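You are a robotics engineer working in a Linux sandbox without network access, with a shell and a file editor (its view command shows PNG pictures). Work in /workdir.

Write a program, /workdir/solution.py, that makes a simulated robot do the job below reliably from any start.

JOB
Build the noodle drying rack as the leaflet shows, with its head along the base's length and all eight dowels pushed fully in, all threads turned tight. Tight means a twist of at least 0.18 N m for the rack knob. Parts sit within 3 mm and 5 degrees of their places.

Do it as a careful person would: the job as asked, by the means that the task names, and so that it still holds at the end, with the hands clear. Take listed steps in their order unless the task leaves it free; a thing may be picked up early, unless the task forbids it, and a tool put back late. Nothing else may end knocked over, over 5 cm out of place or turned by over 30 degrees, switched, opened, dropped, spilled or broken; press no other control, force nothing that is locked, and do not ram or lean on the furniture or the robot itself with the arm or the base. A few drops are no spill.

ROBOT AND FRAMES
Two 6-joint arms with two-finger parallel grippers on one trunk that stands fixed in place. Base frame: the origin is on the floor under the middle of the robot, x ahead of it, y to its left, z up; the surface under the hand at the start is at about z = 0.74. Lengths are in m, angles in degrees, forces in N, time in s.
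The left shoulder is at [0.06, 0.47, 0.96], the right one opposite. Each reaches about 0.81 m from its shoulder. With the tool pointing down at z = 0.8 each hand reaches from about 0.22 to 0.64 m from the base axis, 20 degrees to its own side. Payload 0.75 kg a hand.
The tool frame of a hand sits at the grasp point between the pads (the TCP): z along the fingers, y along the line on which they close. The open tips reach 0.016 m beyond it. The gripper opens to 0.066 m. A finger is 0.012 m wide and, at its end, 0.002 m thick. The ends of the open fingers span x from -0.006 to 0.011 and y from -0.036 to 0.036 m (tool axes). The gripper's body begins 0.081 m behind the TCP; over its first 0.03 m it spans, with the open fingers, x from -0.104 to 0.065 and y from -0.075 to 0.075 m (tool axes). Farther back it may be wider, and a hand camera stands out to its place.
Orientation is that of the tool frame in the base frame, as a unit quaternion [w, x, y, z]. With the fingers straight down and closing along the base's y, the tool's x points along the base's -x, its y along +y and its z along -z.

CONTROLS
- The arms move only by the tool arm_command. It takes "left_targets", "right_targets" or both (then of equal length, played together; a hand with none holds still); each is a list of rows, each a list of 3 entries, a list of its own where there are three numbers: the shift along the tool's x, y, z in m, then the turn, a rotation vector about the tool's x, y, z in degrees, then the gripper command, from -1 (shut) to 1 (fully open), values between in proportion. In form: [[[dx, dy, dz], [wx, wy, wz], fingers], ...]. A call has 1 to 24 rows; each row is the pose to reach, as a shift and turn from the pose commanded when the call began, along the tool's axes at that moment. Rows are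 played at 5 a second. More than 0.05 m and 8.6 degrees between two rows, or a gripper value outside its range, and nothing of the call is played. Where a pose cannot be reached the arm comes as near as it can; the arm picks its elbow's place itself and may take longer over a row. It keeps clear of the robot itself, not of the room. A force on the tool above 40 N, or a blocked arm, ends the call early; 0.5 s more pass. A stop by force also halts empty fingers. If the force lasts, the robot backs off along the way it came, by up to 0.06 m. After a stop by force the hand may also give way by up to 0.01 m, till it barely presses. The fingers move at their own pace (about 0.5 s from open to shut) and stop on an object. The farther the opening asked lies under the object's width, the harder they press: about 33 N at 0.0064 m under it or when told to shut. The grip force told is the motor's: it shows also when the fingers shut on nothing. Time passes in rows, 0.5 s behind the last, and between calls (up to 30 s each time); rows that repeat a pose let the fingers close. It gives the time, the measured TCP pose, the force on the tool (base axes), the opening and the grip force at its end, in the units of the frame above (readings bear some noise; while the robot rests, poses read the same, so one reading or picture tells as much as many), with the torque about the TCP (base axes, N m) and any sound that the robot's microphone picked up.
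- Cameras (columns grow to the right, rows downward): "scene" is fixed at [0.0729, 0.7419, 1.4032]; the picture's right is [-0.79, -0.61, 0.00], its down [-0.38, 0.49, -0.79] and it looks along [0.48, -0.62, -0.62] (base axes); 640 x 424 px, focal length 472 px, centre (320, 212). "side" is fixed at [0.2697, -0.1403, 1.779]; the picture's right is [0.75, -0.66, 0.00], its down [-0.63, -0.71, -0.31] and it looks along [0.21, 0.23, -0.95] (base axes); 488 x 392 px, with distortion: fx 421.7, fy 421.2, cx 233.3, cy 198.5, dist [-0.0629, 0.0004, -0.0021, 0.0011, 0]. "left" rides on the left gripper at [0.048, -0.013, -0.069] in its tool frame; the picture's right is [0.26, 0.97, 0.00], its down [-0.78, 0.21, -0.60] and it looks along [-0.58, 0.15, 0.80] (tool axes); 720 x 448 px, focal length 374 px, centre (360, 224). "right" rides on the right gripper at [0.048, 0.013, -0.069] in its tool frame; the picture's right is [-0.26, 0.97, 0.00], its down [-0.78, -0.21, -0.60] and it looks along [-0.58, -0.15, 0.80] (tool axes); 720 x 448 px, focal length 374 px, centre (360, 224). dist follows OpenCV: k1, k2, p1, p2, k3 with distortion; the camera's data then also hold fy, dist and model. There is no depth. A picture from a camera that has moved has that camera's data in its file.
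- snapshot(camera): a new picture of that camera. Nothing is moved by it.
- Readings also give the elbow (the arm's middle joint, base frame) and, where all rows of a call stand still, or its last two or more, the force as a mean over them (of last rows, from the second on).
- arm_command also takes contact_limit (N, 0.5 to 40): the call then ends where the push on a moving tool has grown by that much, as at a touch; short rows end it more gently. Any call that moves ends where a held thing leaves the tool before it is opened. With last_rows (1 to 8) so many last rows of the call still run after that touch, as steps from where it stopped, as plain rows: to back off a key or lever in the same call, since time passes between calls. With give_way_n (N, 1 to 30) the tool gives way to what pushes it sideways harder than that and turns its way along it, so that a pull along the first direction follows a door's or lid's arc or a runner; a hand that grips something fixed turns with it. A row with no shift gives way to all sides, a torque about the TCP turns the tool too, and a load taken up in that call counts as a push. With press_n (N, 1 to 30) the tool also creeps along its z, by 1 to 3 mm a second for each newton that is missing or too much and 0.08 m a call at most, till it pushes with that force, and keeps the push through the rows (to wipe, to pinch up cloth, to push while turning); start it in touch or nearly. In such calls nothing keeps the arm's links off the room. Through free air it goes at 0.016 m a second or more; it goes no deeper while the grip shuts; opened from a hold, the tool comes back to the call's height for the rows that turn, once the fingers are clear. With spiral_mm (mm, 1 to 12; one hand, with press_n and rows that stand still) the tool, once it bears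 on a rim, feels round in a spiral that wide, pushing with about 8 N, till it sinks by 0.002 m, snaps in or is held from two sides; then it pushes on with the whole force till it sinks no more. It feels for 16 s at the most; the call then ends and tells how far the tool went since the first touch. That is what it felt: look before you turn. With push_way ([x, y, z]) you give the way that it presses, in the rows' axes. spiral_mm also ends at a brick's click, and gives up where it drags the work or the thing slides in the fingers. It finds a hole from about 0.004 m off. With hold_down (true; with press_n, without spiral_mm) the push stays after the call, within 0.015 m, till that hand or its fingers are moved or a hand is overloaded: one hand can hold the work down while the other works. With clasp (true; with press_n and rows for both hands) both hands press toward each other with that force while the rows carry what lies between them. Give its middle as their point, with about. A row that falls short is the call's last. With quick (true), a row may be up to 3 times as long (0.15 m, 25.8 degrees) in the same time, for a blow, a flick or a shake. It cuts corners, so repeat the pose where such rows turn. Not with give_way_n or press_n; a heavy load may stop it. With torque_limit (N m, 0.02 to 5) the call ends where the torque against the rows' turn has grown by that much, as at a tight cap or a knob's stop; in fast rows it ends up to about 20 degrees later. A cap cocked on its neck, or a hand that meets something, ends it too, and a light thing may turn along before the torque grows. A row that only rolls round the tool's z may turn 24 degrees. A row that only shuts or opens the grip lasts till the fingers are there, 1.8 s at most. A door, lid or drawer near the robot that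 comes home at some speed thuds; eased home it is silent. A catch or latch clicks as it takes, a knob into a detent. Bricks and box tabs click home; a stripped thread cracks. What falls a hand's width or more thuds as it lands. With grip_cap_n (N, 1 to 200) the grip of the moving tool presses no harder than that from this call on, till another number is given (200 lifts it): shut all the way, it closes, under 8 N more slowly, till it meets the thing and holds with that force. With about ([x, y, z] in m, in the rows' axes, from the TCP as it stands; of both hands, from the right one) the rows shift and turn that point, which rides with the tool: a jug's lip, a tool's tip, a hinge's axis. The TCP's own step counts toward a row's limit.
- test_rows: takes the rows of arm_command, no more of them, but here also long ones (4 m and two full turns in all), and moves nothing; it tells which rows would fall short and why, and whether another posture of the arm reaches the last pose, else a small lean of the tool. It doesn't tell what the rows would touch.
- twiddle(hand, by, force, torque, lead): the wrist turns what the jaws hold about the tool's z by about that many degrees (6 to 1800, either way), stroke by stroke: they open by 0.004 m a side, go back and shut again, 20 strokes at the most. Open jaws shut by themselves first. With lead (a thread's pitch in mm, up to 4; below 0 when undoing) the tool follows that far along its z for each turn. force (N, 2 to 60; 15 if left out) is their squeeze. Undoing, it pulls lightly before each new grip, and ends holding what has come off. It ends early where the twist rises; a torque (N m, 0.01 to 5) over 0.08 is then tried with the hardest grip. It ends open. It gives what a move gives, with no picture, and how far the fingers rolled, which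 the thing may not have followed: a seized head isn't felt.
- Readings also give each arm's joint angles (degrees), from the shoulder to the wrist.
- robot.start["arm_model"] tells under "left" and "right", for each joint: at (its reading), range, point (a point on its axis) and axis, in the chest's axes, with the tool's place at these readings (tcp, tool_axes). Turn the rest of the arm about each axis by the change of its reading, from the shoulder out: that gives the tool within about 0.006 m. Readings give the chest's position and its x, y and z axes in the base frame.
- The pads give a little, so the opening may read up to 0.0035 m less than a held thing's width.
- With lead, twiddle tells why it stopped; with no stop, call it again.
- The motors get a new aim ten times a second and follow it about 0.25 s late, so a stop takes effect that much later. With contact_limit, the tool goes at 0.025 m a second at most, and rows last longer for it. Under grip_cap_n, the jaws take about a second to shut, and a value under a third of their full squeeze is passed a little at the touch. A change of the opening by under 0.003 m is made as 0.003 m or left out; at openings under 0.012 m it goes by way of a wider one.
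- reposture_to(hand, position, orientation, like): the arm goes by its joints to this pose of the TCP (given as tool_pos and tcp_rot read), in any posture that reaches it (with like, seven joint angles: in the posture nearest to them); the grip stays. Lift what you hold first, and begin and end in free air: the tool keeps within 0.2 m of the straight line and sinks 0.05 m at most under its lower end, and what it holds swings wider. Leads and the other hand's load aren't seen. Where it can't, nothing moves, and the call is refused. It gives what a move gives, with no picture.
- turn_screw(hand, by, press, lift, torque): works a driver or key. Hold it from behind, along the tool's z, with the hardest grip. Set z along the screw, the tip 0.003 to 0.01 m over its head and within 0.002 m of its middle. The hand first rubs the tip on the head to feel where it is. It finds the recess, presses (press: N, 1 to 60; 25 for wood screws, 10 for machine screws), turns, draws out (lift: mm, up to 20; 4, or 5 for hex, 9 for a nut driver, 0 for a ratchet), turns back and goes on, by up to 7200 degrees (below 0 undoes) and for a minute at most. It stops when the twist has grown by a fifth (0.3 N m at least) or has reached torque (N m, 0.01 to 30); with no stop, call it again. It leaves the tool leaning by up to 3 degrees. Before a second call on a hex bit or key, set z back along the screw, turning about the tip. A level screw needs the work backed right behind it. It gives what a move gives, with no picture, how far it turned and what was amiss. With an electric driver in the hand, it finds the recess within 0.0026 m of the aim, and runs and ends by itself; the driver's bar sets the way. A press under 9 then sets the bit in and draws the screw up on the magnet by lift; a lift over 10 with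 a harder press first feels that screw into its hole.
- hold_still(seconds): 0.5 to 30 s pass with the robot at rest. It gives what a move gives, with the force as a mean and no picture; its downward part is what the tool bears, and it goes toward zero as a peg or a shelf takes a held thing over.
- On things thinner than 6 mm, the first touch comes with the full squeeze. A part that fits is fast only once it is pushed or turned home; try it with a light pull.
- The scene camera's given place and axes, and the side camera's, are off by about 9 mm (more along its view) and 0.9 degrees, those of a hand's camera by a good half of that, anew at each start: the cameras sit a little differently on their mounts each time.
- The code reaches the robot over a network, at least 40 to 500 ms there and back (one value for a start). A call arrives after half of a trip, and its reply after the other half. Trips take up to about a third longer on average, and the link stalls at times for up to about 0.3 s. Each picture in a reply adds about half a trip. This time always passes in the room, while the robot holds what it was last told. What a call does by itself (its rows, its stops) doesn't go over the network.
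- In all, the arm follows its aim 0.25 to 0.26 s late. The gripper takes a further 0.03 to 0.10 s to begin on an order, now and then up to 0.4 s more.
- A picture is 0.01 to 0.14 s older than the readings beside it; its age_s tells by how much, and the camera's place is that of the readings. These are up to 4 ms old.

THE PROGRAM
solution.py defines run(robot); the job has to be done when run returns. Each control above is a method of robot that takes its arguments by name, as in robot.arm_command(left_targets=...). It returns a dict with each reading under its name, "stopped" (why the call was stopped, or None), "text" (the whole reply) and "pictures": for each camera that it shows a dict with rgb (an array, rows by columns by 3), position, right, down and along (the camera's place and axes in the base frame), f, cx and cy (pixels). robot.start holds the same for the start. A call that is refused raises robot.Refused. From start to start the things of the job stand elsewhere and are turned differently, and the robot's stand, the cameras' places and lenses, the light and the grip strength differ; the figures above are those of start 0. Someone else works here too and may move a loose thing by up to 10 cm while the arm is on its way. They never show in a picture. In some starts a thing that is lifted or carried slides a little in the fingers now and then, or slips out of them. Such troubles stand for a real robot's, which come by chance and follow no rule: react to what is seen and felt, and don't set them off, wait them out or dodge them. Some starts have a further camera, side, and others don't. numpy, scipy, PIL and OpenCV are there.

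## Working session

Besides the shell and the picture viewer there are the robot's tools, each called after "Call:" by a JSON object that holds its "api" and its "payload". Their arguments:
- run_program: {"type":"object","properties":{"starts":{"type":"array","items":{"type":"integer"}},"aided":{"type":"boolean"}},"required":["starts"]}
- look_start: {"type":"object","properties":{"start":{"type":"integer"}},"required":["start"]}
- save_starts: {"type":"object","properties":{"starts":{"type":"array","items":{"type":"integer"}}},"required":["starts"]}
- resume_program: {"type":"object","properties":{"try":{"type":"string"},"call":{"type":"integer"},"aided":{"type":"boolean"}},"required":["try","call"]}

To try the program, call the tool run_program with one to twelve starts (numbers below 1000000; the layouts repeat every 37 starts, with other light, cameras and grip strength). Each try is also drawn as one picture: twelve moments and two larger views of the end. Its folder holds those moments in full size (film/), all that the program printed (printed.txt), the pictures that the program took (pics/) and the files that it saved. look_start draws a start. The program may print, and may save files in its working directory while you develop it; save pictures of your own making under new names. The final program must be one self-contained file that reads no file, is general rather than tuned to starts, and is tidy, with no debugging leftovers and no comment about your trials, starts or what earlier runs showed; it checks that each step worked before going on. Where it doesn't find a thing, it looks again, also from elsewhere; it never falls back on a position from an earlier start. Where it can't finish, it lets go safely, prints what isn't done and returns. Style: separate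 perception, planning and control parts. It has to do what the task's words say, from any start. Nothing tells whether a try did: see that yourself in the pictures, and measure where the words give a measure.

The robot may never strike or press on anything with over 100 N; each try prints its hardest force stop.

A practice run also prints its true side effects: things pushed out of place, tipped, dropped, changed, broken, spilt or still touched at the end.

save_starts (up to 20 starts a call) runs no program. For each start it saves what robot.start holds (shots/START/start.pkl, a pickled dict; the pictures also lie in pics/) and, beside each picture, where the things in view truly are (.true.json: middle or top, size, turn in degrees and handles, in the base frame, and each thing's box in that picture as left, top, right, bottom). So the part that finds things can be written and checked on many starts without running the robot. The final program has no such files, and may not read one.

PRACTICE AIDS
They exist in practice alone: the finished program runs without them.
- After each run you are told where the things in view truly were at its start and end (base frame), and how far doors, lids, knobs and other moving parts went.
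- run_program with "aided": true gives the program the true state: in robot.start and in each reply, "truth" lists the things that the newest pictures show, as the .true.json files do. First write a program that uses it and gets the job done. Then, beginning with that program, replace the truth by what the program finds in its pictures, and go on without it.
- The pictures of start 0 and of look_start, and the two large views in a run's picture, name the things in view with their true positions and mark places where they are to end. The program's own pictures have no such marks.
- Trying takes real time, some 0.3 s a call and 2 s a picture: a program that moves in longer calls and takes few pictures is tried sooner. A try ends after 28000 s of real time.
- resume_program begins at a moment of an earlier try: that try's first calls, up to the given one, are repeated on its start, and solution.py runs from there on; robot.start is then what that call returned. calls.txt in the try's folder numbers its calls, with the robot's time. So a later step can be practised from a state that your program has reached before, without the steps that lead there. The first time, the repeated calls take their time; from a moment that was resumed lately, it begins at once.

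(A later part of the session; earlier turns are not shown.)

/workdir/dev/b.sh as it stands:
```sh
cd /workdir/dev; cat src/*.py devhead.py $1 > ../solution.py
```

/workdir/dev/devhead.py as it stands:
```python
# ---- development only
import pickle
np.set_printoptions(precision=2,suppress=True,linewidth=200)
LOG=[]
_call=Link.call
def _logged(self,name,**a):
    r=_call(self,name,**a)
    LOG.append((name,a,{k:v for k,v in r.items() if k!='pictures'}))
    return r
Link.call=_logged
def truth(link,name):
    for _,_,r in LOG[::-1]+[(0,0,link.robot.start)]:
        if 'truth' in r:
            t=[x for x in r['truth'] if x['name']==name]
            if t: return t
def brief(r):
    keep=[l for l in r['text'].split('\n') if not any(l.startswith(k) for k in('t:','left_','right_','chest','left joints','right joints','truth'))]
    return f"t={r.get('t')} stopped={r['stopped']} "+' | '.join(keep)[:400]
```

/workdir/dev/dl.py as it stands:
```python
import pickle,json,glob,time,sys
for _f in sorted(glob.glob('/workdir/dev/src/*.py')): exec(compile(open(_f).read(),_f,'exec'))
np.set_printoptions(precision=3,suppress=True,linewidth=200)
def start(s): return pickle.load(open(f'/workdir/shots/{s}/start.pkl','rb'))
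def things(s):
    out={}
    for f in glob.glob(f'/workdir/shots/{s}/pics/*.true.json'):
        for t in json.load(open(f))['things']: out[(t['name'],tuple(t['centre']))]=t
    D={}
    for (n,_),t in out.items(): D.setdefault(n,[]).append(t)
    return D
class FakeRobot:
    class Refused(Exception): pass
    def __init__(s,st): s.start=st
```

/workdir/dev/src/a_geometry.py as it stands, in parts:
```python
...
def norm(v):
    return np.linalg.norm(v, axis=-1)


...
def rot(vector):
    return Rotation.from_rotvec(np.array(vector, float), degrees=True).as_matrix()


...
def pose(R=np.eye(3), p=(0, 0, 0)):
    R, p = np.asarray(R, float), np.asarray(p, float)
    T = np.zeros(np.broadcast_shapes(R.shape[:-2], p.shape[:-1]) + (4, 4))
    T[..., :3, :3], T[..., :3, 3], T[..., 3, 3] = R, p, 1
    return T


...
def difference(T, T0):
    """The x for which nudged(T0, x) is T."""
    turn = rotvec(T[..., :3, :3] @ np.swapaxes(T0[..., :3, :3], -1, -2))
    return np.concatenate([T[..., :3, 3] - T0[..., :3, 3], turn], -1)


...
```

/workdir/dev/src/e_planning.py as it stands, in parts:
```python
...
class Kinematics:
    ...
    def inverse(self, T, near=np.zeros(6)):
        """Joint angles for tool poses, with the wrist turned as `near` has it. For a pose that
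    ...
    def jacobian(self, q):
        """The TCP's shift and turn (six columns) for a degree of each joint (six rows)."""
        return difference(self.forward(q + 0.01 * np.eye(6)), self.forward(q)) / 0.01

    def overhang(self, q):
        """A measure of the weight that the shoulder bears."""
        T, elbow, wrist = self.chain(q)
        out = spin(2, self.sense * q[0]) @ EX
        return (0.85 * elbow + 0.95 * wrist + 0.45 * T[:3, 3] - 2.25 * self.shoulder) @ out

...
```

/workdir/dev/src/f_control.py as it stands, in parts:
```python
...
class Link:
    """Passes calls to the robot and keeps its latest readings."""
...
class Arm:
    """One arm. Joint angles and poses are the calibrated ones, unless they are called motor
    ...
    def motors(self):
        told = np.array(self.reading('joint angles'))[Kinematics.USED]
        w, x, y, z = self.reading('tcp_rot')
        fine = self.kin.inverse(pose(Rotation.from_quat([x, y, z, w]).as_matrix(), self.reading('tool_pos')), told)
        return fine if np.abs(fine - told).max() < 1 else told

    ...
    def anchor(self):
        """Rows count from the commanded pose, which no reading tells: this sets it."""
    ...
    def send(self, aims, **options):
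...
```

Call:
{"api": "run_program", "payload": {"starts": [0,1,2,3,5,8,24,30], "aided": true}}

```text
start 0: the program ran to its end; ended at 99 s after 48 calls; force stops 0; side effects: none; picture: runs/022_start0/film.png
truly, at the start (base frame, m): rack base middle [0.478, 0.086, 0.757], turned -163.0 degrees; rack post middle [0.399, 0.37, 0.755], turned 90.0 degrees; rack head middle [0.366, -0.191, 0.755], turned 4.0 degrees; dowel middle [0.456, 0.342, 0.764], turned -88.0 degrees; dowel middle [0.494, 0.343, 0.764], turned -88.0 degrees; dowel middle [0.532, 0.345, 0.764], turned -88.0 degrees; dowel middle [0.57, 0.346, 0.764], turned -88.0 degrees; dowel middle [0.56, -0.248, 0.764], turned -60.0 degrees; dowel middle [0.594, -0.228, 0.764], turned -60.0 degrees; dowel middle [0.627, -0.209, 0.764], turned -60.0 degrees; dowel middle [0.66, -0.19, 0.764], turned -60.0 degrees; rack knob middle [0.314, 0.091, 0.753], turned 6.0 degrees; dowel rest middle [0.512, 0.344, 0.751], turned -88.0 degrees; dowel rest middle [0.61, -0.219, 0.751], turned -60.0 degrees
truly, at the end (base frame, m): rack base middle [0.478, 0.086, 0.757], turned -163.0 degrees; rack post middle [0.399, 0.37, 0.755], turned 90.0 degrees; rack head middle [0.366, -0.191, 0.755], turned 4.0 degrees; dowel middle [0.456, 0.342, 0.764], turned -88.0 degrees; dowel middle [0.494, 0.343, 0.764], turned -88.0 degrees; dowel middle [0.532, 0.345, 0.764], turned -88.0 degrees; dowel middle [0.57, 0.346, 0.764], turned -88.0 degrees; dowel middle [0.56, -0.248, 0.764], turned -60.0 degrees; dowel middle [0.594, -0.228, 0.764], turned -60.0 degrees; dowel middle [0.627, -0.209, 0.764], turned -60.0 degrees; dowel middle [0.66, -0.19, 0.764], turned -60.0 degrees; rack knob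 middle [0.314, 0.091, 0.753], turned 6.0 degrees; dowel rest middle [0.512, 0.344, 0.751], turned -88.0 degrees
anchor [-0.03 -0.    0.02  0.   -0.02  0.08] t=0.8 stopped=None 
anchor [-0.    0.04  0.41  0.12 -0.23  0.11] t=1.6 stopped=None 
left [ -8. -25. 105.   0.  85.   0.] [ 0.11  0.48  0.39 -0.09  0.07  0.19]
right [ -8. -25. 105.   0.  85.   0.] [ 0.08  0.69  0.23  0.07 -0.08 -0.06]
left [ 53.  19.  86. -11.  60.  37.] [-0.16  0.32  0.34 -0.18  0.08 -0.05]
left [ 61.  -8. 136. -53.  27.  36.] [ 0.05  0.06 -0.41  0.27 -0.15 -0.  ]
left [ 41. -11. 135.  26.  19.   7.] [-0.01  0.16  0.02  0.56 -0.01 -0.72]
left [  12.    2.  124.   53.   41. -133.] [-0.09 -0.08  0.08 -0.52 -0.1   0.1 ]
left [ 24.  41.  41.  23. 109. -12.] [ 0.18  0.06 -0.1  -0.36  0.09  0.42]
left [ 78.  57.  32. -38. 105.  65.] [-0.1  -0.63  0.35  0.43 -0.25  0.05]
left [ 32.   2. 108.   3.  75.  31.] [ 0.29  0.51  0.09 -0.32 -0.31  0.48]
left [ -33.   -7.  136.   41.   58. -163.] [-0.38 -0.66 -0.06 -0.14  0.28 -0.33]
left [ 32.  11. 100. -11.  54.  37.] [ 0.11  0.89 -0.17  0.22  0.23 -0.08]
left [ -20.   18.  104.   45.   64. -150.] [-0.08  0.04  0.02 -0.19 -0.06 -0.03]
left [ -8. -25. 105.   0.  85.   0.] [-0.03 -0.34  0.32  0.27 -0.05 -0.16]
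right [ 58.  38.  74. -10.  46.  23.] [ 0.12  0.72 -0.56 -0.24  0.5   0.46]
right [ 54.   7. 117. -18.  17. -17.] [-0.09 -0.25  0.44 -1.23 -0.3   0.98]
right [  35.   12.  110.   43.   29. -105.] [ 0.05 -0.39  0.64  0.87 -0.09 -1.36]
right [ 36.  42.  72.  44.  52. -40.] [-0.26  0.26 -0.25  0.11  0.12 -0.47]
right [42. 45. 33. 23. 87. 61.] [ 0.06 -0.14 -0.57 -0.16  0.5   0.38]
right [ 60.  53.  41. -17.  58. 161.] [-0.03  0.17  0.04  0.45  0.14 -0.32]
right [ 32.   2. 108.   3.  75.  31.] [-0.02 -0.25  0.52 -0.2  -0.6   0.13]
right [ -33.   -7.  136.   41.   58. -163.] [ 0.27 -0.03 -0.16 -0.42 -0.32  0.19]
right [ 24.  11. 102.  -1.  59.   4.] [ 0.05 -0.    0.02  0.16  0.44  0.22]
right [ -8.  56.  38.  34. 107. -77.] [-0.2  -0.33  0.03 -0.07  0.02 -0.27]
right [ -8. -25. 105.   0.  85.   0.] [-0.26  0.45 -0.13  0.53  0.09 -0.38]

start 1: the program ran to its end; ended at 129 s after 48 calls; force stops 0; side effects: none; picture: runs/022_start1/film.png
truly, at the start (base frame, m): rack base middle [0.552, 0.032, 0.757], turned 145.0 degrees; rack post middle [0.336, 0.145, 0.755], turned 95.0 degrees; rack head middle [0.381, -0.25, 0.755], turned 15.0 degrees; dowel middle [0.473, 0.305, 0.764], turned -86.0 degrees; dowel middle [0.511, 0.308, 0.764], turned -86.0 degrees; dowel middle [0.549, 0.31, 0.764], turned -86.0 degrees; dowel middle [0.587, 0.313, 0.764], turned -86.0 degrees; dowel middle [0.553, -0.255, 0.764], turned -103.0 degrees; dowel middle [0.592, -0.264, 0.764], turned -103.0 degrees; dowel middle [0.629, -0.272, 0.764], turned -103.0 degrees; dowel middle [0.666, -0.281, 0.764], turned -103.0 degrees; rack knob middle [0.335, -0.098, 0.753], turned 28.0 degrees; dowel rest middle [0.529, 0.309, 0.751], turned -86.0 degrees; dowel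 rest middle [0.61, -0.268, 0.751], turned -103.0 degrees
truly, at the end (base frame, m): rack base middle [0.552, 0.032, 0.757], turned 145.0 degrees; rack post middle [0.336, 0.145, 0.755], turned 95.0 degrees; rack head middle [0.381, -0.25, 0.755], turned 15.0 degrees; dowel middle [0.473, 0.305, 0.764], turned -86.0 degrees; dowel middle [0.511, 0.308, 0.764], turned -86.0 degrees; dowel middle [0.549, 0.31, 0.764], turned -86.0 degrees; dowel middle [0.587, 0.313, 0.764], turned -86.0 degrees; dowel middle [0.553, -0.255, 0.764], turned -103.0 degrees; dowel middle [0.592, -0.264, 0.764], turned -103.0 degrees; dowel middle [0.629, -0.272, 0.764], turned -103.0 degrees; dowel middle [0.666, -0.281, 0.764], turned -103.0 degrees; rack knob middle [0.335, -0.098, 0.753], turned 28.0 degrees
anchor [ 0.04  0.01 -0.01 -0.07  0.09  0.04] t=1.0 stopped=None 
anchor [ 0.01 -0.12  0.25  0.   -0.13  0.01] t=2.1 stopped=None 
left [ -8. -25. 105.   0.  85.   0.] [-0.06  0.82  0.49 -0.15 -0.37 -0.09]
right [ -8. -25. 105.   0.  85.   0.] [0.13 0.59 0.35 0.02 0.13 0.11]
left [ 51.  37.  76. -16.  48.  40.] [ 0.06  0.76 -0.48  0.12  0.22  0.11]
left [ 57.  51.  37. -32.  92. -39.] [-0.1  -0.2  -0.27  0.41  0.63 -0.25]
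left [ 71.  51.  39. -39.  81. 122.] [ 0.11  0.2   0.4  -0.07 -0.    0.03]
left [ 24.  33.  61.  27.  84. -16.] [ 0.03 -0.45  0.66 -0.47 -0.45  0.2 ]
left [  17.   16.  104.   47.   41. -121.] [-0.01  0.62 -0.69  0.25  0.03 -0.45]
left [ 40.   5. 116.  25.  22.   7.] [-0.01 -0.21 -0.05 -0.49  0.12  0.46]
left [ 32.   2. 108.   3.  75.  31.] [-0.16  0.04  0.31  0.38  0.06 -0.17]
left [ -33.   -7.  136.   41.   58. -163.] [ 0.31 -0.38 -0.01 -0.12 -0.33  0.18]
left [ 32.  11. 100. -11.  54.  37.] [-0.14 -0.34  0.44 -0.02  0.01 -0.13]
left [ -20.   18.  104.   45.   64. -150.] [ 0.06 -0.31  0.12  0.06 -0.2  -0.18]
left [ -8. -25. 105.   0.  85.   0.] [-0.11  0.41 -0.21  0.1  -0.05  0.22]
right [47. 38. 73. -4. 45. 10.] [-0.05  0.33  0.17 -0.08  0.11 -0.01]
right [36. 42. 40. 27. 80. 71.] [-0.11 -0.02 -0.29 -0.13  0.08 -0.06]
right [ 51.  52.  43. -12.  55. 151.] [-0.01  0.66 -0.56  0.27  0.6  -0.07]
right [ 74.  53.  39. -40.  87.  49.] [ 0.16  0.12 -0.26  0.2  -0.17 -0.11]
right [ 61.  16. 100. -33.  32.  92.] [-0.19 -0.52  0.85  0.22 -0.65  0.05]
right [  23.   19.  100.   44.   38. -114.] [-0.02 -0.43 -0.05 -0.34  0.09 -0.1 ]
right [ 32.   2. 108.   3.  75.  31.] [ 0.16  0.28  0.23 -0.35 -0.22  0.13]
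right [ -33.   -7.  136.   41.   58. -163.] [ 0.08 -0.29  0.03 -0.03 -0.2   0.05]
right [ 24.  11. 102.  -1.  59.   4.] [-0.14  0.29  0.15  0.33 -0.   -0.15]
right [ -8.  56.  38.  34. 107. -77.] [-0.08 -0.18 -0.59 -0.09  0.29  0.25]
right [ -8. -25. 105.   0.  85.   0.] [-0.14 -0.29  0.51  0.06  0.04 -0.39]

start 2: the program ran to its end; ended at 102 s after 48 calls; force stops 0; side effects: none; picture: runs/022_start2/film.png
truly, at the start (base frame, m): rack base middle [0.461, -0.064, 0.757], turned 95.0 degrees; rack post middle [0.321, 0.312, 0.755], turned 72.0 degrees; rack head middle [0.332, -0.299, 0.755], turned 14.0 degrees; dowel middle [0.522, 0.271, 0.764], turned -97.0 degrees; dowel middle [0.56, 0.266, 0.764], turned -97.0 degrees; dowel middle [0.598, 0.262, 0.764], turned -97.0 degrees; dowel middle [0.636, 0.257, 0.764], turned -97.0 degrees; dowel middle [0.432, -0.281, 0.764], turned -100.0 degrees; dowel middle [0.471, -0.288, 0.764], turned -100.0 degrees; dowel middle [0.508, -0.294, 0.764], turned -100.0 degrees; dowel middle [0.546, -0.3, 0.764], turned -100.0 degrees; rack knob middle [0.356, 0.11, 0.753], turned 171.0 degrees; dowel rest middle [0.489, -0.291, 0.751], turned -100.0 degrees; dowel rest middle [0.578, 0.264, 0.751], turned -97.0 degrees; leaflet middle [0.706, -0.067, 0.873], turned -84.0 degrees
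truly, at the end (base frame, m): rack base middle [0.461, -0.064, 0.757], turned 95.0 degrees; rack post middle [0.321, 0.312, 0.755], turned 72.0 degrees; rack head middle [0.332, -0.299, 0.755], turned 14.0 degrees; dowel middle [0.522, 0.271, 0.764], turned -97.0 degrees; dowel middle [0.56, 0.266, 0.764], turned -97.0 degrees; dowel middle [0.598, 0.262, 0.764], turned -97.0 degrees; dowel middle [0.636, 0.257, 0.764], turned -97.0 degrees; dowel middle [0.432, -0.281, 0.764], turned -100.0 degrees; dowel middle [0.471, -0.288, 0.764], turned -100.0 degrees; dowel middle [0.508, -0.294, 0.764], turned -100.0 degrees; dowel middle [0.546, -0.3, 0.764], turned -100.0 degrees; rack knob middle [0.356, 0.11, 0.753], turned 171.0 degrees
anchor [-0.02  0.1  -0.06  0.08  0.04 -0.03] t=0.8 stopped=None 
anchor [-0.05  0.02 -0.01  0.16 -0.    0.04] t=1.7 stopped=None 
left [ -8. -25. 105.   0.  85.   0.] [ 0.42  0.53  0.41 -0.14  0.01  0.28]
right [ -8. -25. 105.   0.  85.   0.] [ 0.44  0.66  0.57 -0.39 -0.07  0.29]
left [54. 34. 64.  6. 58. 73.] [-0.09  1.18 -1.53 -0.27  0.79  0.37]
left [ 75.  56.  32. -31.  83.  76.] [-0.27  0.03 -0.71  0.43  0.34 -0.45]
left [ 75.  19.  96. -40.  41. 108.] [ 0.1   0.03  0.82  0.06 -0.57 -0.01]
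left [ 56.   6. 120. -24.  17. -11.] [-0.05 -0.22  0.53 -0.71 -0.38  0.26]
left [  37.   10.  113.   43.   27. -105.] [-0.33 -0.03  0.1   0.33  0.42 -0.31]
left [ 42.  51.  32.  14.  88. -57.] [ 0.12 -0.56  1.06  0.14 -0.81 -0.3 ]
left [ 32.   2. 108.   3.  75.  31.] [ 0.39  0.43 -0.8  -0.1   0.38  0.22]
left [ -33.   -7.  136.   41.   58. -163.] [-0.21 -0.29  0.1   0.03 -0.38 -0.09]
left [ 32.  11. 100. -11.  54.  37.] [ 0.4   0.57 -0.08 -0.09  0.24  0.47]
left [ -20.   18.  104.   45.   64. -150.] [-0.15 -0.19  0.08  0.04 -0.27 -0.32]
left [ -8. -25. 105.   0.  85.   0.] [-0.42  0.29 -0.25  0.19  0.46 -0.32]
right [53. 21. 85. -5. 67. 35.] [-0.51 -0.36  0.72  0.27 -0.24 -0.33]
right [ 18.  24.  75.  30.  85. -42.] [-0.13  0.71 -0.86 -0.14  0.41 -0.07]
right [  13.   -0.  127.   53.   40. -133.] [ 0.2  -0.6  -0.49 -0.67  0.28  0.94]
right [ 42.   0. 131.  39.  12.  -6.] [ 0.28  0.45  0.37 -0.78 -0.5   1.24]
right [ 64.  -9. 138. -54.  29.  40.] [-0.37 -0.11  0.2   1.4  -0.05 -1.22]
right [ 72.  57.  35. -39.  94. 139.] [ 0.07 -0.59  0.92  0.94 -0.56  0.21]
right [ 32.   2. 108.   3.  75.  31.] [ 0.24  0.08 -0.18  0.1   0.26 -0.24]
right [ -33.   -7.  136.   41.   58. -163.] [-0.05  0.14 -0.24 -0.16  0.09 -0.13]
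right [ 24.  11. 102.  -1.  59.   4.] [-0.03  0.22 -0.32  0.25  0.2  -0.48]
right [ -8.  57.  38.  34. 107. -77.] [-0.27 -0.56 -0.01 -0.21  0.29 -0.2 ]
right [ -8. -25. 105.   0.  85.   0.] [ 0.33  0.73 -0.26  0.12 -0.09  0.43]

start 3: the program ran to its end; ended at 107 s after 49 calls; force stops 0; side effects: none; picture: runs/022_start3/film.png
truly, at the start (base frame, m): rack base middle [0.496, 0.042, 0.757], turned -52.0 degrees; rack post middle [0.438, 0.381, 0.755], turned 97.0 degrees; rack head middle [0.351, -0.231, 0.755], turned -172.0 degrees; dowel middle [0.511, 0.36, 0.764], turned -84.0 degrees; dowel middle [0.549, 0.364, 0.764], turned -84.0 degrees; dowel middle [0.586, 0.369, 0.764], turned -84.0 degrees; dowel middle [0.624, 0.373, 0.764], turned -84.0 degrees; dowel middle [0.497, -0.244, 0.764], turned -118.0 degrees; dowel middle [0.532, -0.263, 0.764], turned -118.0 degrees; dowel middle [0.565, -0.281, 0.764], turned -118.0 degrees; dowel middle [0.599, -0.299, 0.764], turned -118.0 degrees; rack knob middle [0.275, -0.024, 0.753], turned -73.0 degrees; dowel rest middle [0.567, 0.367, 0.751], turned -84.0 degrees
truly, at the end (base frame, m): rack base middle [0.496, 0.042, 0.757], turned -52.0 degrees; rack post middle [0.438, 0.381, 0.755], turned 97.0 degrees; rack head middle [0.351, -0.231, 0.755], turned -172.0 degrees; dowel middle [0.511, 0.36, 0.764], turned -84.0 degrees; dowel middle [0.549, 0.364, 0.764], turned -84.0 degrees; dowel middle [0.586, 0.369, 0.764], turned -84.0 degrees; dowel middle [0.624, 0.373, 0.764], turned -84.0 degrees; dowel middle [0.497, -0.244, 0.764], turned -118.0 degrees; dowel middle [0.532, -0.263, 0.764], turned -118.0 degrees; dowel middle [0.565, -0.281, 0.764], turned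 -118.0 degrees; dowel middle [0.599, -0.299, 0.764], turned -118.0 degrees; rack knob middle [0.275, -0.024, 0.753], turned -73.0 degrees
anchor [ 0.01 -0.01  0.04  0.   -0.02  0.01] t=0.8 stopped=None 
anchor [ 0.    0.04  0.02  0.   -0.06  0.  ] t=1.7 stopped=None 
left [ -8. -25. 105.   0.  85.   0.] [0.23 0.47 0.28 0.09 0.33 0.44]
right [ -8. -25. 105.   0.  85.   0.] [-0.29  0.37  0.54  0.13 -0.07 -0.2 ]
left [48. 23. 81. -3. 59.  9.] [-0.21 -0.2   0.76 -0.15 -0.34 -0.34]
left [ 40.  -1. 128.  -7.  19. -39.] [ 0.13  0.27 -0.28 -0.52  0.2   0.45]
left [  19.    7.  118.   51.   37. -125.] [-0.08  0.45 -0.2   0.   -0.46 -0.25]
left [ 65.   4. 117. -41.  30. 103.] [-0.13 -0.22 -0.48  0.66  0.25 -0.45]
left [ 76.  43.  54. -40.  79. 130.] [ 0.1   0.38 -0.31  0.49  0.29 -0.03]
left [ 59.  56.  36. -25.  94.  -0.] [-0.37 -0.28  0.14  0.04 -0.07 -0.26]
left [ 32.   2. 108.   3.  75.  31.] [ 0.21  0.25  0.32 -0.27 -0.18  0.39]
left [ -33.   -7.  136.   41.   58. -163.] [-0.02 -0.23  0.07 -0.42  0.05  0.07]
left [ 32.  11. 100. -11.  54.  37.] [ 0.2   0.08  0.22 -0.06 -0.03  0.25]
left [ -20.   18.  104.   45.   64. -150.] [-0.1   0.15  0.13  0.01 -0.01 -0.42]
left [ -8. -25. 105.   0.  85.   0.] [-0.07 -0.19  0.    0.13 -0.01  0.15]
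right [53. 34. 63. -4. 67. 14.] [ 0.26  0.59 -0.11 -0.14  0.4   0.24]
right [ 80.  52.  41. -40.  90.  54.] [ 0.    0.24 -0.19  0.23 -0.01 -0.13]
right [ 60.  46.  42. -19.  72. 159.] [ 0.13  0.07  0.2  -0.2  -0.18  0.15]
right [ 67.   9. 114. -49.  34.  35.] [-0.01 -0.09 -0.22 -0.23 -0.03 -0.03]
right [ 47.   4. 122.  -2.  14. -38.] [-0.04  0.08  0.    0.22 -0.09 -0.19]
right [  28.   11.  112.   47.   33. -114.] [-0.04 -0.34  0.12 -0.4   0.39  0.18]
right [ 32.   2. 108.   3.  75.  31.] [ 0.05 -0.09  0.02  0.06 -0.28  0.03]
right [ -33.   -7.  136.   41.   58. -163.] [-0.   -0.26  0.12  0.05 -0.35 -0.16]
right [ 24.  11. 102.  -1.  59.   4.] [-0.09  0.08  0.4   0.2  -0.01 -0.15]
right [ -8.  56.  38.  34. 107. -77.] [ 0.16 -0.2  -0.25 -0.05  0.2   0.36]
right [ -8. -25. 105.   0.  85.   0.] [-0.04  0.53 -0.64 -0.11  0.35 -0.06]

start 5: the program ran to its end; ended at 108 s after 48 calls; force stops 0; side effects: none; picture: runs/022_start5/film.png
truly, at the start (base frame, m): rack base middle [0.583, -0.051, 0.757], turned -18.0 degrees; rack post middle [0.355, 0.208, 0.755], turned 82.0 degrees; rack head middle [0.423, -0.197, 0.755], turned -3.0 degrees; dowel middle [0.497, 0.345, 0.764], turned -108.0 degrees; dowel middle [0.533, 0.333, 0.764], turned -108.0 degrees; dowel middle [0.569, 0.322, 0.764], turned -108.0 degrees; dowel middle [0.606, 0.31, 0.764], turned -108.0 degrees; dowel middle [0.517, -0.327, 0.764], turned -88.0 degrees; dowel middle [0.556, -0.326, 0.764], turned -88.0 degrees; dowel middle [0.594, -0.325, 0.764], turned -88.0 degrees; dowel middle [0.632, -0.324, 0.764], turned -88.0 degrees; rack knob middle [0.338, 0.003, 0.753], turned -22.0 degrees; dowel rest middle [0.55, 0.328, 0.751], turned -108.0 degrees; dowel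 rest middle [0.575, -0.326, 0.751], turned -88.0 degrees
truly, at the end (base frame, m): rack base middle [0.583, -0.051, 0.757], turned -18.0 degrees; rack post middle [0.355, 0.208, 0.755], turned 82.0 degrees; rack head middle [0.423, -0.197, 0.755], turned -3.0 degrees; dowel middle [0.497, 0.345, 0.764], turned -108.0 degrees; dowel middle [0.533, 0.333, 0.764], turned -108.0 degrees; dowel middle [0.569, 0.322, 0.764], turned -108.0 degrees; dowel middle [0.606, 0.31, 0.764], turned -108.0 degrees; dowel middle [0.517, -0.327, 0.764], turned -88.0 degrees; dowel middle [0.556, -0.326, 0.764], turned -88.0 degrees; dowel middle [0.594, -0.325, 0.764], turned -88.0 degrees; dowel middle [0.632, -0.324, 0.764], turned -88.0 degrees; rack knob middle [0.338, 0.003, 0.753], turned -22.0 degrees
anchor [ 0.05  0.04 -0.01 -0.09  0.05  0.06] t=1.4 stopped=None 
anchor [ 0.   -0.03  0.06  0.   -0.03  0.  ] t=2.3 stopped=None 
left [ -8. -25. 105.   0.  85.   0.] [ 0.12  0.81  0.21  0.05  0.18 -0.14]
right [ -8. -25. 105.   0.  85.   0.] [ 0.06  0.82  0.34  0.05 -0.2   0.04]
left [49. 37. 68. -5. 52. 11.] [-0.18 -0.05  0.91 -0.15 -0.33  0.18]
left [ 53.  42.  43. -22.  80. -45.] [ 0.02  0.67 -1.26  0.29  1.01 -0.11]
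left [ 68.  44.  53. -36.  62. 107.] [ 0.08  0.14 -0.21  0.14  0.23 -0.03]
left [ 57.  20.  98. -39.  32.  18.] [-0.13 -0.35  0.41 -0.2  -0.55  0.24]
left [ 41.  17. 103.  10.  20. -55.] [ 0.02 -0.02 -0.08 -0.58  0.07  0.19]
left [ 31.  27.  83.  34.  53. -20.] [-0.    0.01 -0.21  0.18  0.09 -0.01]
left [ 32.   2. 108.   3.  75.  31.] [ 0.01 -0.13  0.86  0.13 -0.97 -0.19]
left [ -33.   -7.  136.   41.   58. -163.] [ 0.28 -0.02 -0.42 -0.15  0.01  0.1 ]
left [ 32.  11. 100. -11.  54.  37.] [-0.4  -0.13  0.2   0.18  0.21 -0.15]
left [ -20.   18.  104.   45.   64. -150.] [ 0.2  -0.15 -0.01 -0.09 -0.25 -0.22]
left [ -8. -25. 105.   0.  85.   0.] [ 0.1   0.06  0.16 -0.15  0.15  0.07]
right [ 45.  35.  78. -14.  45.  34.] [-0.07  0.64 -0.32 -0.    0.42  0.04]
right [ 46.   5. 121. -38.  20.  11.] [ 0.09 -0.14  0.23 -0.01 -0.26  0.01]
right [ 25.   6. 119.  39.  22. -95.] [ 0.17 -0.14  0.09 -0.49  0.24  0.26]
right [27. 37. 49. 25. 88. 26.] [-0.31  0.11 -0.48  0.02  0.51 -0.32]
right [ 51.  56.  36. -32.  84. -42.] [ 0.13  0.3  -0.36  0.36 -0.02 -0.18]
right [ 67.  43.  54. -40.  73. 123.] [ 0.06  0.05  0.93  0.08 -0.73  0.22]
right [ 32.   2. 108.   3.  75.  31.] [-0.01 -0.46 -0.06  0.13 -0.14 -0.03]
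right [ -33.   -7.  136.   41.   58. -163.] [-0.22 -0.26  0.18 -0.28 -0.01 -0.17]
right [ 24.  11. 102.  -1.  59.   4.] [ 0.08  0.31  0.22 -0.19  0.13  0.18]
right [ -8.  56.  38.  34. 107. -77.] [-0.05  0.13 -0.96 -0.01  0.46  0.19]
right [ -8. -25. 105.   0.  85.   0.] [ 0.29  0.15 -0.02 -0.01 -0.22 -0.07]

start 8: the program ran to its end; ended at 114 s after 49 calls; force stops 0; side effects: none; picture: runs/022_start8/film.png
truly, at the start (base frame, m): rack base middle [0.504, -0.038, 0.757], turned 50.0 degrees; rack post middle [0.295, 0.274, 0.755], turned 103.0 degrees; rack head middle [0.352, -0.376, 0.755], turned -14.0 degrees; dowel middle [0.579, 0.291, 0.764], turned -106.0 degrees; dowel middle [0.616, 0.281, 0.764], turned -106.0 degrees; dowel middle [0.652, 0.27, 0.764], turned -106.0 degrees; dowel middle [0.689, 0.26, 0.764], turned -106.0 degrees; dowel middle [0.475, -0.31, 0.764], turned -105.0 degrees; dowel middle [0.513, -0.32, 0.764], turned -105.0 degrees; dowel middle [0.549, -0.33, 0.764], turned -105.0 degrees; dowel middle [0.586, -0.34, 0.764], turned -105.0 degrees; rack knob middle [0.326, -0.202, 0.753], turned 63.0 degrees; dowel rest middle [0.633, 0.276, 0.751], turned -106.0 degrees; dowel rest middle [0.53, -0.325, 0.751], turned -105.0 degrees
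truly, at the end (base frame, m): rack base middle [0.504, -0.038, 0.757], turned 50.0 degrees; rack post middle [0.295, 0.274, 0.755], turned 103.0 degrees; rack head middle [0.352, -0.376, 0.755], turned -14.0 degrees; dowel middle [0.579, 0.291, 0.764], turned -106.0 degrees; dowel middle [0.616, 0.281, 0.764], turned -106.0 degrees; dowel middle [0.652, 0.27, 0.764], turned -106.0 degrees; dowel middle [0.689, 0.26, 0.764], turned -106.0 degrees; dowel middle [0.475, -0.31, 0.764], turned -105.0 degrees; dowel middle [0.513, -0.32, 0.764], turned -105.0 degrees; dowel middle [0.549, -0.33, 0.764], turned -105.0 degrees; dowel middle [0.586, -0.34, 0.764], turned -105.0 degrees; rack knob middle [0.326, -0.202, 0.753], turned 63.0 degrees
anchor [-0.03  0.05 -0.03  0.08  0.07 -0.04] t=0.9 stopped=None 
anchor [ 0.    0.    0.04  0.   -0.04 -0.  ] t=1.9 stopped=None 
left [ -8. -25. 105.   0.  85.   0.] [ 0.16  0.71  0.45 -0.1  -0.11  0.13]
right [ -8. -25. 105.   0.  85.   0.] [ 0.14  0.54  0.31 -0.21  0.09  0.22]
left [53. 36. 77. -8. 44. 18.] [-0.14  0.23 -0.05  0.13  0.27 -0.24]
left [ 48.   6. 119.  -4.  15. -36.] [-0.08  0.09  0.06  0.29 -0.16 -0.29]
left [  30.   14.  108.   45.   32. -111.] [-0.01  0.14 -0.06 -0.13  0.14 -0.33]
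left [36. 45. 34. 23. 92. 20.] [ 0.11  0.01 -0.12 -0.44  0.04  0.68]
left [ 63.  53.  33. -26.  92. -17.] [ 0.05  0.12 -0.53  0.35  0.24 -0.02]
left [ 59.  48.  40. -15.  63. 157.] [-0.16 -0.21  0.61  0.09 -0.42  0.03]
left [ 32.   2. 108.   3.  75.  31.] [-0.08  0.16 -0.42 -0.11 -0.12  0.07]
left [ -33.   -7.  136.   41.   58. -163.] [ 0.33 -0.28  0.03 -0.37 -0.1   0.47]
left [ 32.  11. 100. -11.  54.  37.] [-0.38  0.02  0.5   0.32  0.09 -0.62]
left [ -20.   18.  104.   45.   64. -150.] [-0.05  0.04 -0.06 -0.33 -0.04  0.11]
left [ -8. -25. 105.   0.  85.   0.] [-0.05 -0.38  0.14  0.31  0.05 -0.4 ]
right [ 52.  27.  75. -10.  64.  36.] [-0.09  0.23  0.26 -0.02 -0.08 -0.07]
right [ 24.  21.  80.  27.  78. -20.] [ 0.15  0.15 -0.09 -0.11 -0.25  0.23]
right [  16.    8.  117.   51.   39. -128.] [-0.1   0.08  0.01 -0.3  -0.14 -0.14]
right [ 42.  -4. 127.  24.  19.   9.] [-0.02 -0.12  0.13 -0.26  0.27  0.16]
right [ 62.   2. 120. -40.  28. 101.] [-0.07  0.14 -0.41  1.39  0.44 -1.09]
right [ 67.  46.  37. -29.  87. 130.] [ 0.1  -0.11 -0.21  0.19  0.15  0.15]
right [ 32.   2. 108.   3.  75.  31.] [-0.12 -0.21  0.48 -0.18 -0.35  0.15]
right [ -33.   -7.  136.   41.   58. -163.] [-0.04  0.11 -0.22 -0.22 -0.11 -0.3 ]
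right [ 24.  11. 102.  -1.  59.   4.] [ 0.07  0.33  0.03 -0.01  0.02  0.32]
right [ -8.  57.  38.  34. 107. -77.] [ 0.06 -0.27 -0.39  0.02  0.2   0.33]
right [ -8. -25. 105.   0.  85.   0.] [ 0.11 -0.11  0.78  0.13 -0.39 -0.26]

start 24: the program ran to its end; ended at 110 s after 48 calls; force stops 0; side effects: none; picture: runs/022_start24/film.png
truly, at the start (base frame, m): rack base middle [0.4, -0.033, 0.757], turned -6.0 degrees; rack post middle [0.312, 0.313, 0.755], turned 78.0 degrees; rack head middle [0.602, -0.03, 0.755], turned -169.0 degrees; dowel middle [0.469, 0.293, 0.764], turned -95.0 degrees; dowel middle [0.507, 0.29, 0.764], turned -95.0 degrees; dowel middle [0.545, 0.287, 0.764], turned -95.0 degrees; dowel middle [0.583, 0.284, 0.764], turned -95.0 degrees; dowel middle [0.307, -0.272, 0.764], turned -90.0 degrees; dowel middle [0.346, -0.272, 0.764], turned -90.0 degrees; dowel middle [0.384, -0.272, 0.764], turned -90.0 degrees; dowel middle [0.422, -0.272, 0.764], turned -90.0 degrees; rack knob middle [0.318, 0.145, 0.753], turned 125.0 degrees; dowel rest middle [0.365, -0.272, 0.751], turned -90.0 degrees; dowel rest middle [0.525, 0.289, 0.751], turned -95.0 degrees
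truly, at the end (base frame, m): rack base middle [0.4, -0.033, 0.757], turned -6.0 degrees; rack post middle [0.312, 0.313, 0.755], turned 78.0 degrees; rack head middle [0.602, -0.03, 0.755], turned -169.0 degrees; dowel middle [0.469, 0.293, 0.764], turned -95.0 degrees; dowel middle [0.507, 0.29, 0.764], turned -95.0 degrees; dowel middle [0.545, 0.287, 0.764], turned -95.0 degrees; dowel middle [0.583, 0.284, 0.764], turned -95.0 degrees; dowel middle [0.307, -0.272, 0.764], turned -90.0 degrees; dowel middle [0.346, -0.272, 0.764], turned -90.0 degrees; dowel middle [0.384, -0.272, 0.764], turned -90.0 degrees; dowel middle [0.422, -0.272, 0.764], turned -90.0 degrees; rack knob middle [0.318, 0.145, 0.753], turned 125.0 degrees; dowel rest middle [0.365, -0.272, 0.751], turned -90.0 degrees
anchor [ 0.   -0.03  0.04  0.   -0.01  0.  ] t=0.8 stopped=None 
anchor [ 0.04  0.01  0.16 -0.07 -0.08  0.05] t=1.7 stopped=None 
left [ -8. -25. 105.   0.  85.   0.] [ 0.19  0.85  0.03 -0.34  0.06  0.27]
right [ -8. -25. 105.   0.  85.   0.] [-0.13  0.88 -0.16  0.11  0.23 -0.27]
left [63. 25. 78. -8. 62. 26.] [-0.    0.15  0.49  0.09  0.07  0.09]
left [ 72.  58.  34. -31.  96. -25.] [-0.2   0.12  0.33  0.43 -0.42 -0.21]
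left [ 81.  54.  40. -34.  80. 131.] [ 0.02  0.33 -0.44 -0.06  0.19 -0.05]
left [ 38.  57.  35.  30.  91. -38.] [-0.01 -0.01 -0.09 -0.2   0.11 -0.05]
left [  39.   -1.  128.   48.   23. -108.] [ 0.14 -0.52  0.25  0.14 -0.02 -0.25]
left [ 63.  -4. 132. -40.  17.  10.] [-0.2   0.14  0.07 -0.92 -0.36  1.04]
left [ 32.   2. 108.   3.  75.  31.] [ 0.05  0.16 -0.23  0.37  0.49 -0.5 ]
left [ -33.   -7.  136.   41.   58. -163.] [-0.06 -0.16 -0.04 -0.26 -0.04  0.18]
left [ 32.  11. 100. -11.  54.  37.] [ 0.29  0.02  0.06  0.46  0.33 -0.19]
left [ -20.   18.  104.   45.   64. -150.] [-0.12  0.13  0.39 -0.04 -0.36 -0.42]
left [ -8. -25. 105.   0.  85.   0.] [-0.26 -0.27  0.1   0.16 -0.02  0.08]
right [59. 27. 85. -6. 61. 42.] [ 0.32 -0.02  0.8  -0.05 -0.18  0.41]
right [ 75.  55.  47. -39.  88. 147.] [-0.19  0.3   0.29  0.08 -0.32  0.13]
right [ 66.  14. 121. -65.  22. 130.] [ 0.3  -0.2  -0.12 -0.61  0.28  0.75]
right [ 55. -15. 143. -28.  22.  -7.] [-0.11 -0.1   0.01  0.13 -0.15 -0.21]
right [  23.   -9.  137.   55.   32. -127.] [-0.14  0.27 -0.41 -0.24  0.26 -0.19]
right [ 31.  44.  37.  30. 114.  16.] [ 0.03 -0.21 -0.3   0.11  0.23 -0.05]
right [ 32.   2. 108.   3.  75.  31.] [-0.13 -0.11  0.42  0.41 -0.05 -0.49]
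right [ -33.   -7.  136.   41.   58. -163.] [ 0.09 -0.11  0.31  0.21 -0.37 -0.45]
right [ 24.  11. 102.  -1.  59.   4.] [-0.03  0.76 -0.16 -0.27 -0.15  0.47]
right [ -8.  56.  38.  34. 107. -77.] [-0.12 -0.41  0.7  -0.26 -0.25 -0.31]
right [ -8. -25. 105.   0.  85.   0.] [ 0.18  0.16 -0.37  0.36 -0.09 -0.05]

start 30: the program ran to its end; ended at 105 s after 49 calls; force stops 0; side effects: none; picture: runs/022_start30/film.png
truly, at the start (base frame, m): rack base middle [0.589, -0.032, 0.757], turned 179.0 degrees; rack post middle [0.317, 0.132, 0.755], turned 91.0 degrees; rack head middle [0.367, -0.346, 0.755], turned 159.0 degrees; dowel middle [0.486, 0.246, 0.764], turned -92.0 degrees; dowel middle [0.524, 0.245, 0.764], turned -92.0 degrees; dowel middle [0.562, 0.243, 0.764], turned -92.0 degrees; dowel middle [0.6, 0.242, 0.764], turned -92.0 degrees; dowel middle [0.529, -0.259, 0.764], turned -104.0 degrees; dowel middle [0.568, -0.269, 0.764], turned -104.0 degrees; dowel middle [0.605, -0.278, 0.764], turned -104.0 degrees; dowel middle [0.642, -0.287, 0.764], turned -104.0 degrees; rack knob middle [0.411, -0.077, 0.753], turned 17.0 degrees; dowel rest middle [0.586, -0.273, 0.751], turned -104.0 degrees; dowel rest middle [0.542, 0.244, 0.751], turned -92.0 degrees
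truly, at the end (base frame, m): rack base middle [0.589, -0.032, 0.757], turned 179.0 degrees; rack post middle [0.317, 0.132, 0.755], turned 91.0 degrees; rack head middle [0.367, -0.346, 0.755], turned 159.0 degrees; dowel middle [0.486, 0.246, 0.764], turned -92.0 degrees; dowel middle [0.524, 0.245, 0.764], turned -92.0 degrees; dowel middle [0.562, 0.243, 0.764], turned -92.0 degrees; dowel middle [0.6, 0.242, 0.764], turned -92.0 degrees; dowel middle [0.529, -0.259, 0.764], turned -104.0 degrees; dowel middle [0.568, -0.269, 0.764], turned -104.0 degrees; dowel middle [0.605, -0.278, 0.764], turned -104.0 degrees; dowel middle [0.642, -0.287, 0.764], turned -104.0 degrees; rack knob middle [0.411, -0.077, 0.753], turned 17.0 degrees
anchor [-0.06  0.05 -0.01 -0.06  0.06 -0.07] t=0.8 stopped=None 
anchor [ 0.02  0.11  0.09 -0.05  0.05  0.02] t=1.7 stopped=None 
left [ -8. -25. 105.   0.  85.   0.] [-0.2   1.12 -0.29  0.08  0.35 -0.11]
right [ -8. -25. 105.   0.  85.   0.] [-0.37  0.22  0.7   0.03 -0.09 -0.28]
left [47. 35. 72. -4. 50.  9.] [-0.04  0.03  1.15  0.   -0.61 -0.01]
left [ 55.  18. 101. -38.  30.  16.] [ 0.11  0.34  0.45 -0.43 -0.28  0.73]
left [ 38.  16. 105.  15.  20. -61.] [-0.07  0.01 -0.5   0.9   0.62 -1.19]
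left [ 29.  26.  84.  34.  54. -22.] [ 0.12  0.24 -0.16 -0.52  0.12  0.37]
left [ 54.  58.  34. -24.  69.  -5.] [-0.05 -0.07  0.38  0.16 -0.18 -0.32]
left [ 67.  40.  60. -37.  59. 108.] [ 0.18 -0.55  0.9   0.13 -0.4   0.24]
left [ 32.   2. 108.   3.  75.  31.] [ 0.2   0.26 -0.23 -0.14 -0.26  0.  ]
left [ -33.   -7.  136.   41.   58. -163.] [-0.15 -0.58 -0.28 -0.3   0.24 -0.04]
left [ 32.  11. 100. -11.  54.  37.] [-0.32  0.65 -0.11  0.29  0.09 -0.42]
left [ -20.   18.  104.   45.   64. -150.] [ 0.07 -0.33  0.24 -0.36  0.26  0.37]
left [ -8. -25. 105.   0.  85.   0.] [ 0.3  -0.22  0.24  0.1  -0.11 -0.06]
right [ 50.  29.  82. -15.  49.  38.] [ 0.37  0.52 -0.39 -0.07  0.52  0.35]
right [27. 21. 80. 25. 60.  2.] [ 0.3   0.32  0.03 -0.14 -0.42  0.22]
right [28. 42. 40. 25. 91. 29.] [-0.21  0.15 -0.29 -0.14  0.39  0.05]
right [ 53.  53.  33. -32.  91. -44.] [-0.1  -0.17  0.55  0.4  -0.37 -0.05]
right [ 67.  49.  43. -39.  77. 120.] [-0.01  0.06 -0.1  -0.12 -0.01  0.02]
right [ 27.   9. 116.  35.  21. -89.] [ 0.26 -0.05 -0.35 -0.3  -0.26  0.18]
right [ 32.   2. 108.   3.  75.  31.] [-0.06 -0.11  0.17 -0.02  0.16 -0.28]
right [ -33.   -7.  136.   41.   58. -163.] [ 0.11  0.25 -0.28  0.28 -0.18 -0.28]
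right [ 24.  11. 102.  -1.  59.   4.] [-0.09  0.4  -0.42 -0.02  0.17 -0.06]
right [ -8.  56.  38.  34. 107. -77.] [-0.16 -1.1   1.25 -0.25 -0.16  0.16]
right [ -8. -25. 105.   0.  85.   0.] [ 0.04  0.04  0.37  0.02 -0.15 -0.22]
```

```bash
cd /workdir/dev && cat > t2.py <<'E'
from dl import *
np.set_printoptions(precision=2,suppress=True,linewidth=200)
D=[]
for s in (0,1,2,3,5,8,24,30):
    LOG,pics,moves,st=pickle.load(open(f'../runs/022_start{s}/log.pkl','rb'))
    link=Link(FakeRobot(st)); A={h:Arm(link,h) for h in('left','right')}; C={}; prev={}
    for name,a,r in LOG:
        if name=='snapshot': continue
        h=a.get('hand') or ('left' if 'left_targets' in a else 'right'); arm=A[h]; before=arm.motors(); link.readings=r
        if name=='reposture_to':
            w,x,y,z=a['orientation']; C[h]=pose(Rotation.from_quat([x,y,z,w]).as_matrix(),a['position']); continue
        rows=a[h+'_targets']; P=[C[h]@pose(rot(x[1]),x[0]) for x in rows]; C[h]=P[-1]
        if len(P)<5 or np.abs(difference(P[-2],P[-4])).max()>1e-6: continue
        m=arm.motors(); aim=arm.kin.inverse(P[-2],m); eased=arm.kin.inverse(P[-1],m)
        D.append((s,h,m,aim,np.sign(aim-eased),arm.kin.overhang(m),arm.kin))
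pickle.dump([d[:6] for d in D],open('/tmp/D.pkl','wb'))
M=np.array([d[2] for d in D]); L=np.array([d[3]-d[2] for d in D]); W=np.array([d[4] for d in D]); O=np.array([d[5] for d in D]); R=L*0
for j in range(6):
    fa=np.sin(np.radians(M[:,1]+M[:,2]))
    X=np.c_[np.ones(len(D)),W[:,j],O,O*W[:,j]]; b=np.linalg.lstsq(X,L[:,j],rcond=None)[0]; R[:,j]=L[:,j]-X@b; print(j,b,R[:,j].std().round(2))
print(np.corrcoef(R.T))
Cc=np.array([r@d[6].jacobian(d[2]) for r,d in zip(R,D)])*[1000,1000,1000,1,1,1]; print('cart',Cc.std(0)); print(np.corrcoef(Cc.T))
same=np.array([D[i][:2]==D[i+1][:2] for i in range(len(D)-1)]); print('lag1',[np.corrcoef(Cc[:-1][same,k],Cc[1:][same,k])[0,1].round(2) for k in range(6)])
for s in(0,2): print(Cc[[d[0]==s and d[1]=='left' for d in D]].round(1))
E
python3 t2.py
```

```text
0 [-0.05  0.2   0.06 -0.08] 0.13
1 [-0.13  0.45 -1.52  0.81] 0.25
2 [-0.44  0.48  0.16 -0.17] 0.36
3 [ 0.13  0.15 -0.09  0.07] 0.27
4 [ 0.15  0.14 -0.28  0.05] 0.25
5 [-0.04  0.23  0.   -0.16] 0.3
[[ 1.    0.06 -0.08 -0.3  -0.04  0.48]
 [ 0.06  1.   -0.7   0.06  0.4   0.01]
 [-0.08 -0.7   1.    0.01 -0.75 -0.06]
 [-0.3   0.06  0.01  1.    0.06 -0.75]
 [-0.04  0.4  -0.75  0.06  1.   -0.08]
 [ 0.48  0.01 -0.06 -0.75 -0.08  1.  ]]
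cart [0.86 0.95 1.43 0.19 0.18 0.14]
[[ 1.    0.03  0.14 -0.12 -0.21  0.04]
 [ 0.03  1.   -0.05  0.39  0.01  0.02]
 [ 0.14 -0.05  1.   -0.06 -0.49 -0.05]
 [-0.12  0.39 -0.06  1.   -0.1  -0.1 ]
 [-0.21  0.01 -0.49 -0.1   1.    0.1 ]
 [ 0.04  0.02 -0.05 -0.1   0.1   1.  ]]
lag1 [np.float64(0.05), np.float64(0.03), np.float64(0.01), np.float64(-0.03), np.float64(0.03), np.float64(-0.12)]
[[ 0.9  0.3 -0.   0.1 -0.1 -0.1]
 [ 0.4 -2.4  1.2 -0.4 -0.1 -0. ]
 [-0.6  1.2 -1.4  0.3 -0.  -0.2]
 [ 0.4  0.3  0.9  0.1 -0.2  0.1]
 [-0.1 -1.   0.3 -0.1  0.2 -0. ]
 [-0.1 -0.3  1.1 -0.3  0.1 -0.1]
 [-0.1  0.1 -3.1  0.4 -0.   0.2]
 [-0.1  1.4  1.3  0.1  0.2 -0.2]
 [ 0.3 -1.2 -2.  -0.4  0.4 -0.1]
 [ 0.7 -0.9  1.8 -0.1 -0.3 -0.1]
 [ 0.  -1.8 -0.4 -0.2  0.1 -0.2]
 [ 1.5  0.4  0.3  0.2  0.1 -0. ]]
[[ 0.1  1.5  0.2  0.  -0.1  0.1]
 [-0.1  3.7 -0.5 -0.  -0.  -0.1]
 [-0.   1.1 -3.1  0.4 -0.1 -0.2]
 [ 1.3 -0.1  0.7 -0.  -0.2 -0.1]
 [ 1.  -0.8  0.4 -0.1  0.2  0.2]
 [-1.  -0.5 -0.3 -0.  -0.2  0.1]
 [-0.1 -0.6 -0.1  0.2  0.1  0.1]
 [ 0.9  1.6 -1.6  0.1  0.   0.2]
 [ 0.4 -0.4 -0.7 -0.4  0.2  0. ]
 [ 1.1  2.7  1.   0.  -0.1 -0. ]
 [ 0.3  0.4  1.  -0.3  0.   0.1]
 [ 0.5  0.5  0.4  0.3 -0.3  0.1]]
```

```bash
cd /workdir/dev && cat >> t2.py <<'E'
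E
sed -i 's/arm.kin.overhang(m),arm.kin))/arm.kin.overhang(m),arm.kin,P,r["t"]))/; /^for s in(0,2)/d; /corrcoef(R.T)/d' t2.py && cat >> t2.py <<'E'
sc=np.array([1000,1000,1000,1,1,1])
last=np.array([difference(d[7][-2],[p for p in d[7] if np.abs(difference(p,d[7][-2])).max()>1e-6][0 if 0 else -2 if len(d[7])>6 else -1]) for d in D])*sc
ease=np.array([difference(d[7][-1],d[7][-2]) for d in D])*sc; tot=np.array([difference(d[7][-1],d[7][0]) for d in D])*sc
for n,X in(('last',last),('ease',ease),('tot',tot)): print(n,[np.corrcoef(X[:,k],Cc[:,k])[0,1].round(2) for k in range(6)])
S=np.array([d[0] for d in D]); print([(s,Cc[S==s].std(0)[:3].round(1).tolist()) for s in np.unique(S)])
big=norm(tot[:,:3]); print([(Cc[k].std(0).round(2)) for k in (big<np.median(big),big>=np.median(big))],np.median(big))
from collections import defaultdict
G=defaultdict(list)
for d,c in zip(D,Cc): G[(d[1],tuple((d[2]/4).round()),tuple(d[4]))].append(c)
for k,v in G.items():
    if len(v)>4: print(k[0],np.array(k[1])*4,len(v),np.mean(v,0),np.std(v,0))
E
python3 t2.py | tail -18
```

```text
 [ 0.03  1.   -0.05  0.39  0.01  0.02]
 [ 0.14 -0.05  1.   -0.06 -0.49 -0.05]
 [-0.12  0.39 -0.06  1.   -0.1  -0.1 ]
 [-0.21  0.01 -0.49 -0.1   1.    0.1 ]
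 [ 0.04  0.02 -0.05 -0.1   0.1   1.  ]]
lag1 [np.float64(0.05), np.float64(0.03), np.float64(0.01), np.float64(-0.03), np.float64(0.03), np.float64(-0.12)]
last [np.float64(-0.15), np.float64(0.16), np.float64(0.15), np.float64(0.05), np.float64(-0.15), np.float64(0.21)]
ease [np.float64(0.03), np.float64(-0.19), np.float64(0.08), np.float64(0.21), np.float64(0.03), np.float64(-0.13)]
tot [np.float64(-0.05), np.float64(0.12), np.float64(0.03), np.float64(0.18), np.float64(-0.1), np.float64(0.16)]
[(np.int64(0), [0.7, 1.0, 1.4]), (np.int64(1), [0.9, 0.7, 1.6]), (np.int64(2), [0.8, 1.3, 1.5]), (np.int64(3), [0.7, 0.8, 1.3]), (np.int64(5), [0.7, 0.9, 1.2]), (np.int64(8), [0.7, 0.8, 1.1]), (np.int64(24), [0.9, 0.7, 1.5]), (np.int64(30), [1.2, 0.9, 1.4])]
[array([0.76, 0.74, 1.72, 0.2 , 0.21, 0.14]), array([0.95, 1.12, 1.05, 0.18, 0.15, 0.13])] 220.22545668522744
left [ 32.  12. 100. -12.  56.  36.] 7 [ 0.72  0.    0.62 -0.03 -0.13  0.02] [0.84 1.31 0.57 0.1  0.13 0.13]
left [ -20.   16.  104.   44.   64. -152.] 6 [ 0.2  -0.18  0.13 -0.21  0.18  0.09] [0.5  0.87 0.91 0.13 0.13 0.12]
left [ -8. -24. 104.   0.  84.  -0.] 8 [ 0.63  0.33  0.69  0.16 -0.1   0.02] [0.71 0.31 0.49 0.1  0.16 0.1 ]
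right [ -32.   -8.  136.   40.   56. -164.] 6 [-0.4   0.39 -0.55  0.23  0.24 -0.1 ] [0.83 0.45 0.21 0.1  0.14 0.07]
right [ 24.  12. 100.  -0.  60.   4.] 8 [-0.19 -0.17  1.    0.06 -0.08 -0.05] [1.14 0.86 1.09 0.1  0.05 0.13]
right [ -8.  56.  36.  36. 108. -76.] 6 [-0.39  0.14 -2.84  0.17  0.23  0.03] [0.81 0.63 0.97 0.07 0.09 0.09]
right [ -8. -24. 104.   0.  84.  -0.] 8 [-0.03 -0.59  0.16 -0.1  -0.05 -0.13] [1.18 0.37 1.25 0.12 0.12 0.11]
```

```bash
cd /workdir/dev && cat >> devhead.py <<'E'
import builtins
_out=open('out.txt','w')
def say(*a): builtins.print(*a)
def print(*a,**k): builtins.print(*a,file=_out,flush=True)
E
cat > e2.py <<'E'
def run(robot):
    link=Link(robot); a=Arm(link,'left'); a.anchor(); sc=np.array([1000,1000,1000,1,1,1])
    q0=np.array([10.,0,100,-10,50,0]); d=np.array([1,1,-1,1,1,1.])
    for name,step,sub,hold in(('1 row',.6,1,0),('1+4',.6,1,4),('4 sub',.6,4,0),('4 sub+4',.6,4,4),('big',2.5,1,0),('big+4',2.5,1,4),('tiny',.15,1,0)):
        a.send([q0-5*d,q0-5*d,q0-5*d,q0,q0,q0]); R=[]
        for i in range(12):
            aims=list(np.linspace(a.aim,a.aim+step*d,sub+1)[1:]); a.send(aims+aims[-1:]*hold); R.append(a.aim-a.motors())
        R=np.array(R); x=np.c_[np.ones(12),np.arange(12)]; E=R-x@np.linalg.lstsq(x,R,rcond=None)[0]
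        C=E@a.kin.jacobian(a.aim)*sc
        print(name,R.mean(0),E.std(0),C.std(0))
    m=[]
    for i in range(10): a.send([a.aim]*(1 if i<5 else 6)); m.append(a.aim-a.motors())
    print(np.array(m))
E
sh b.sh e2.py
```

```text
(no output)
```

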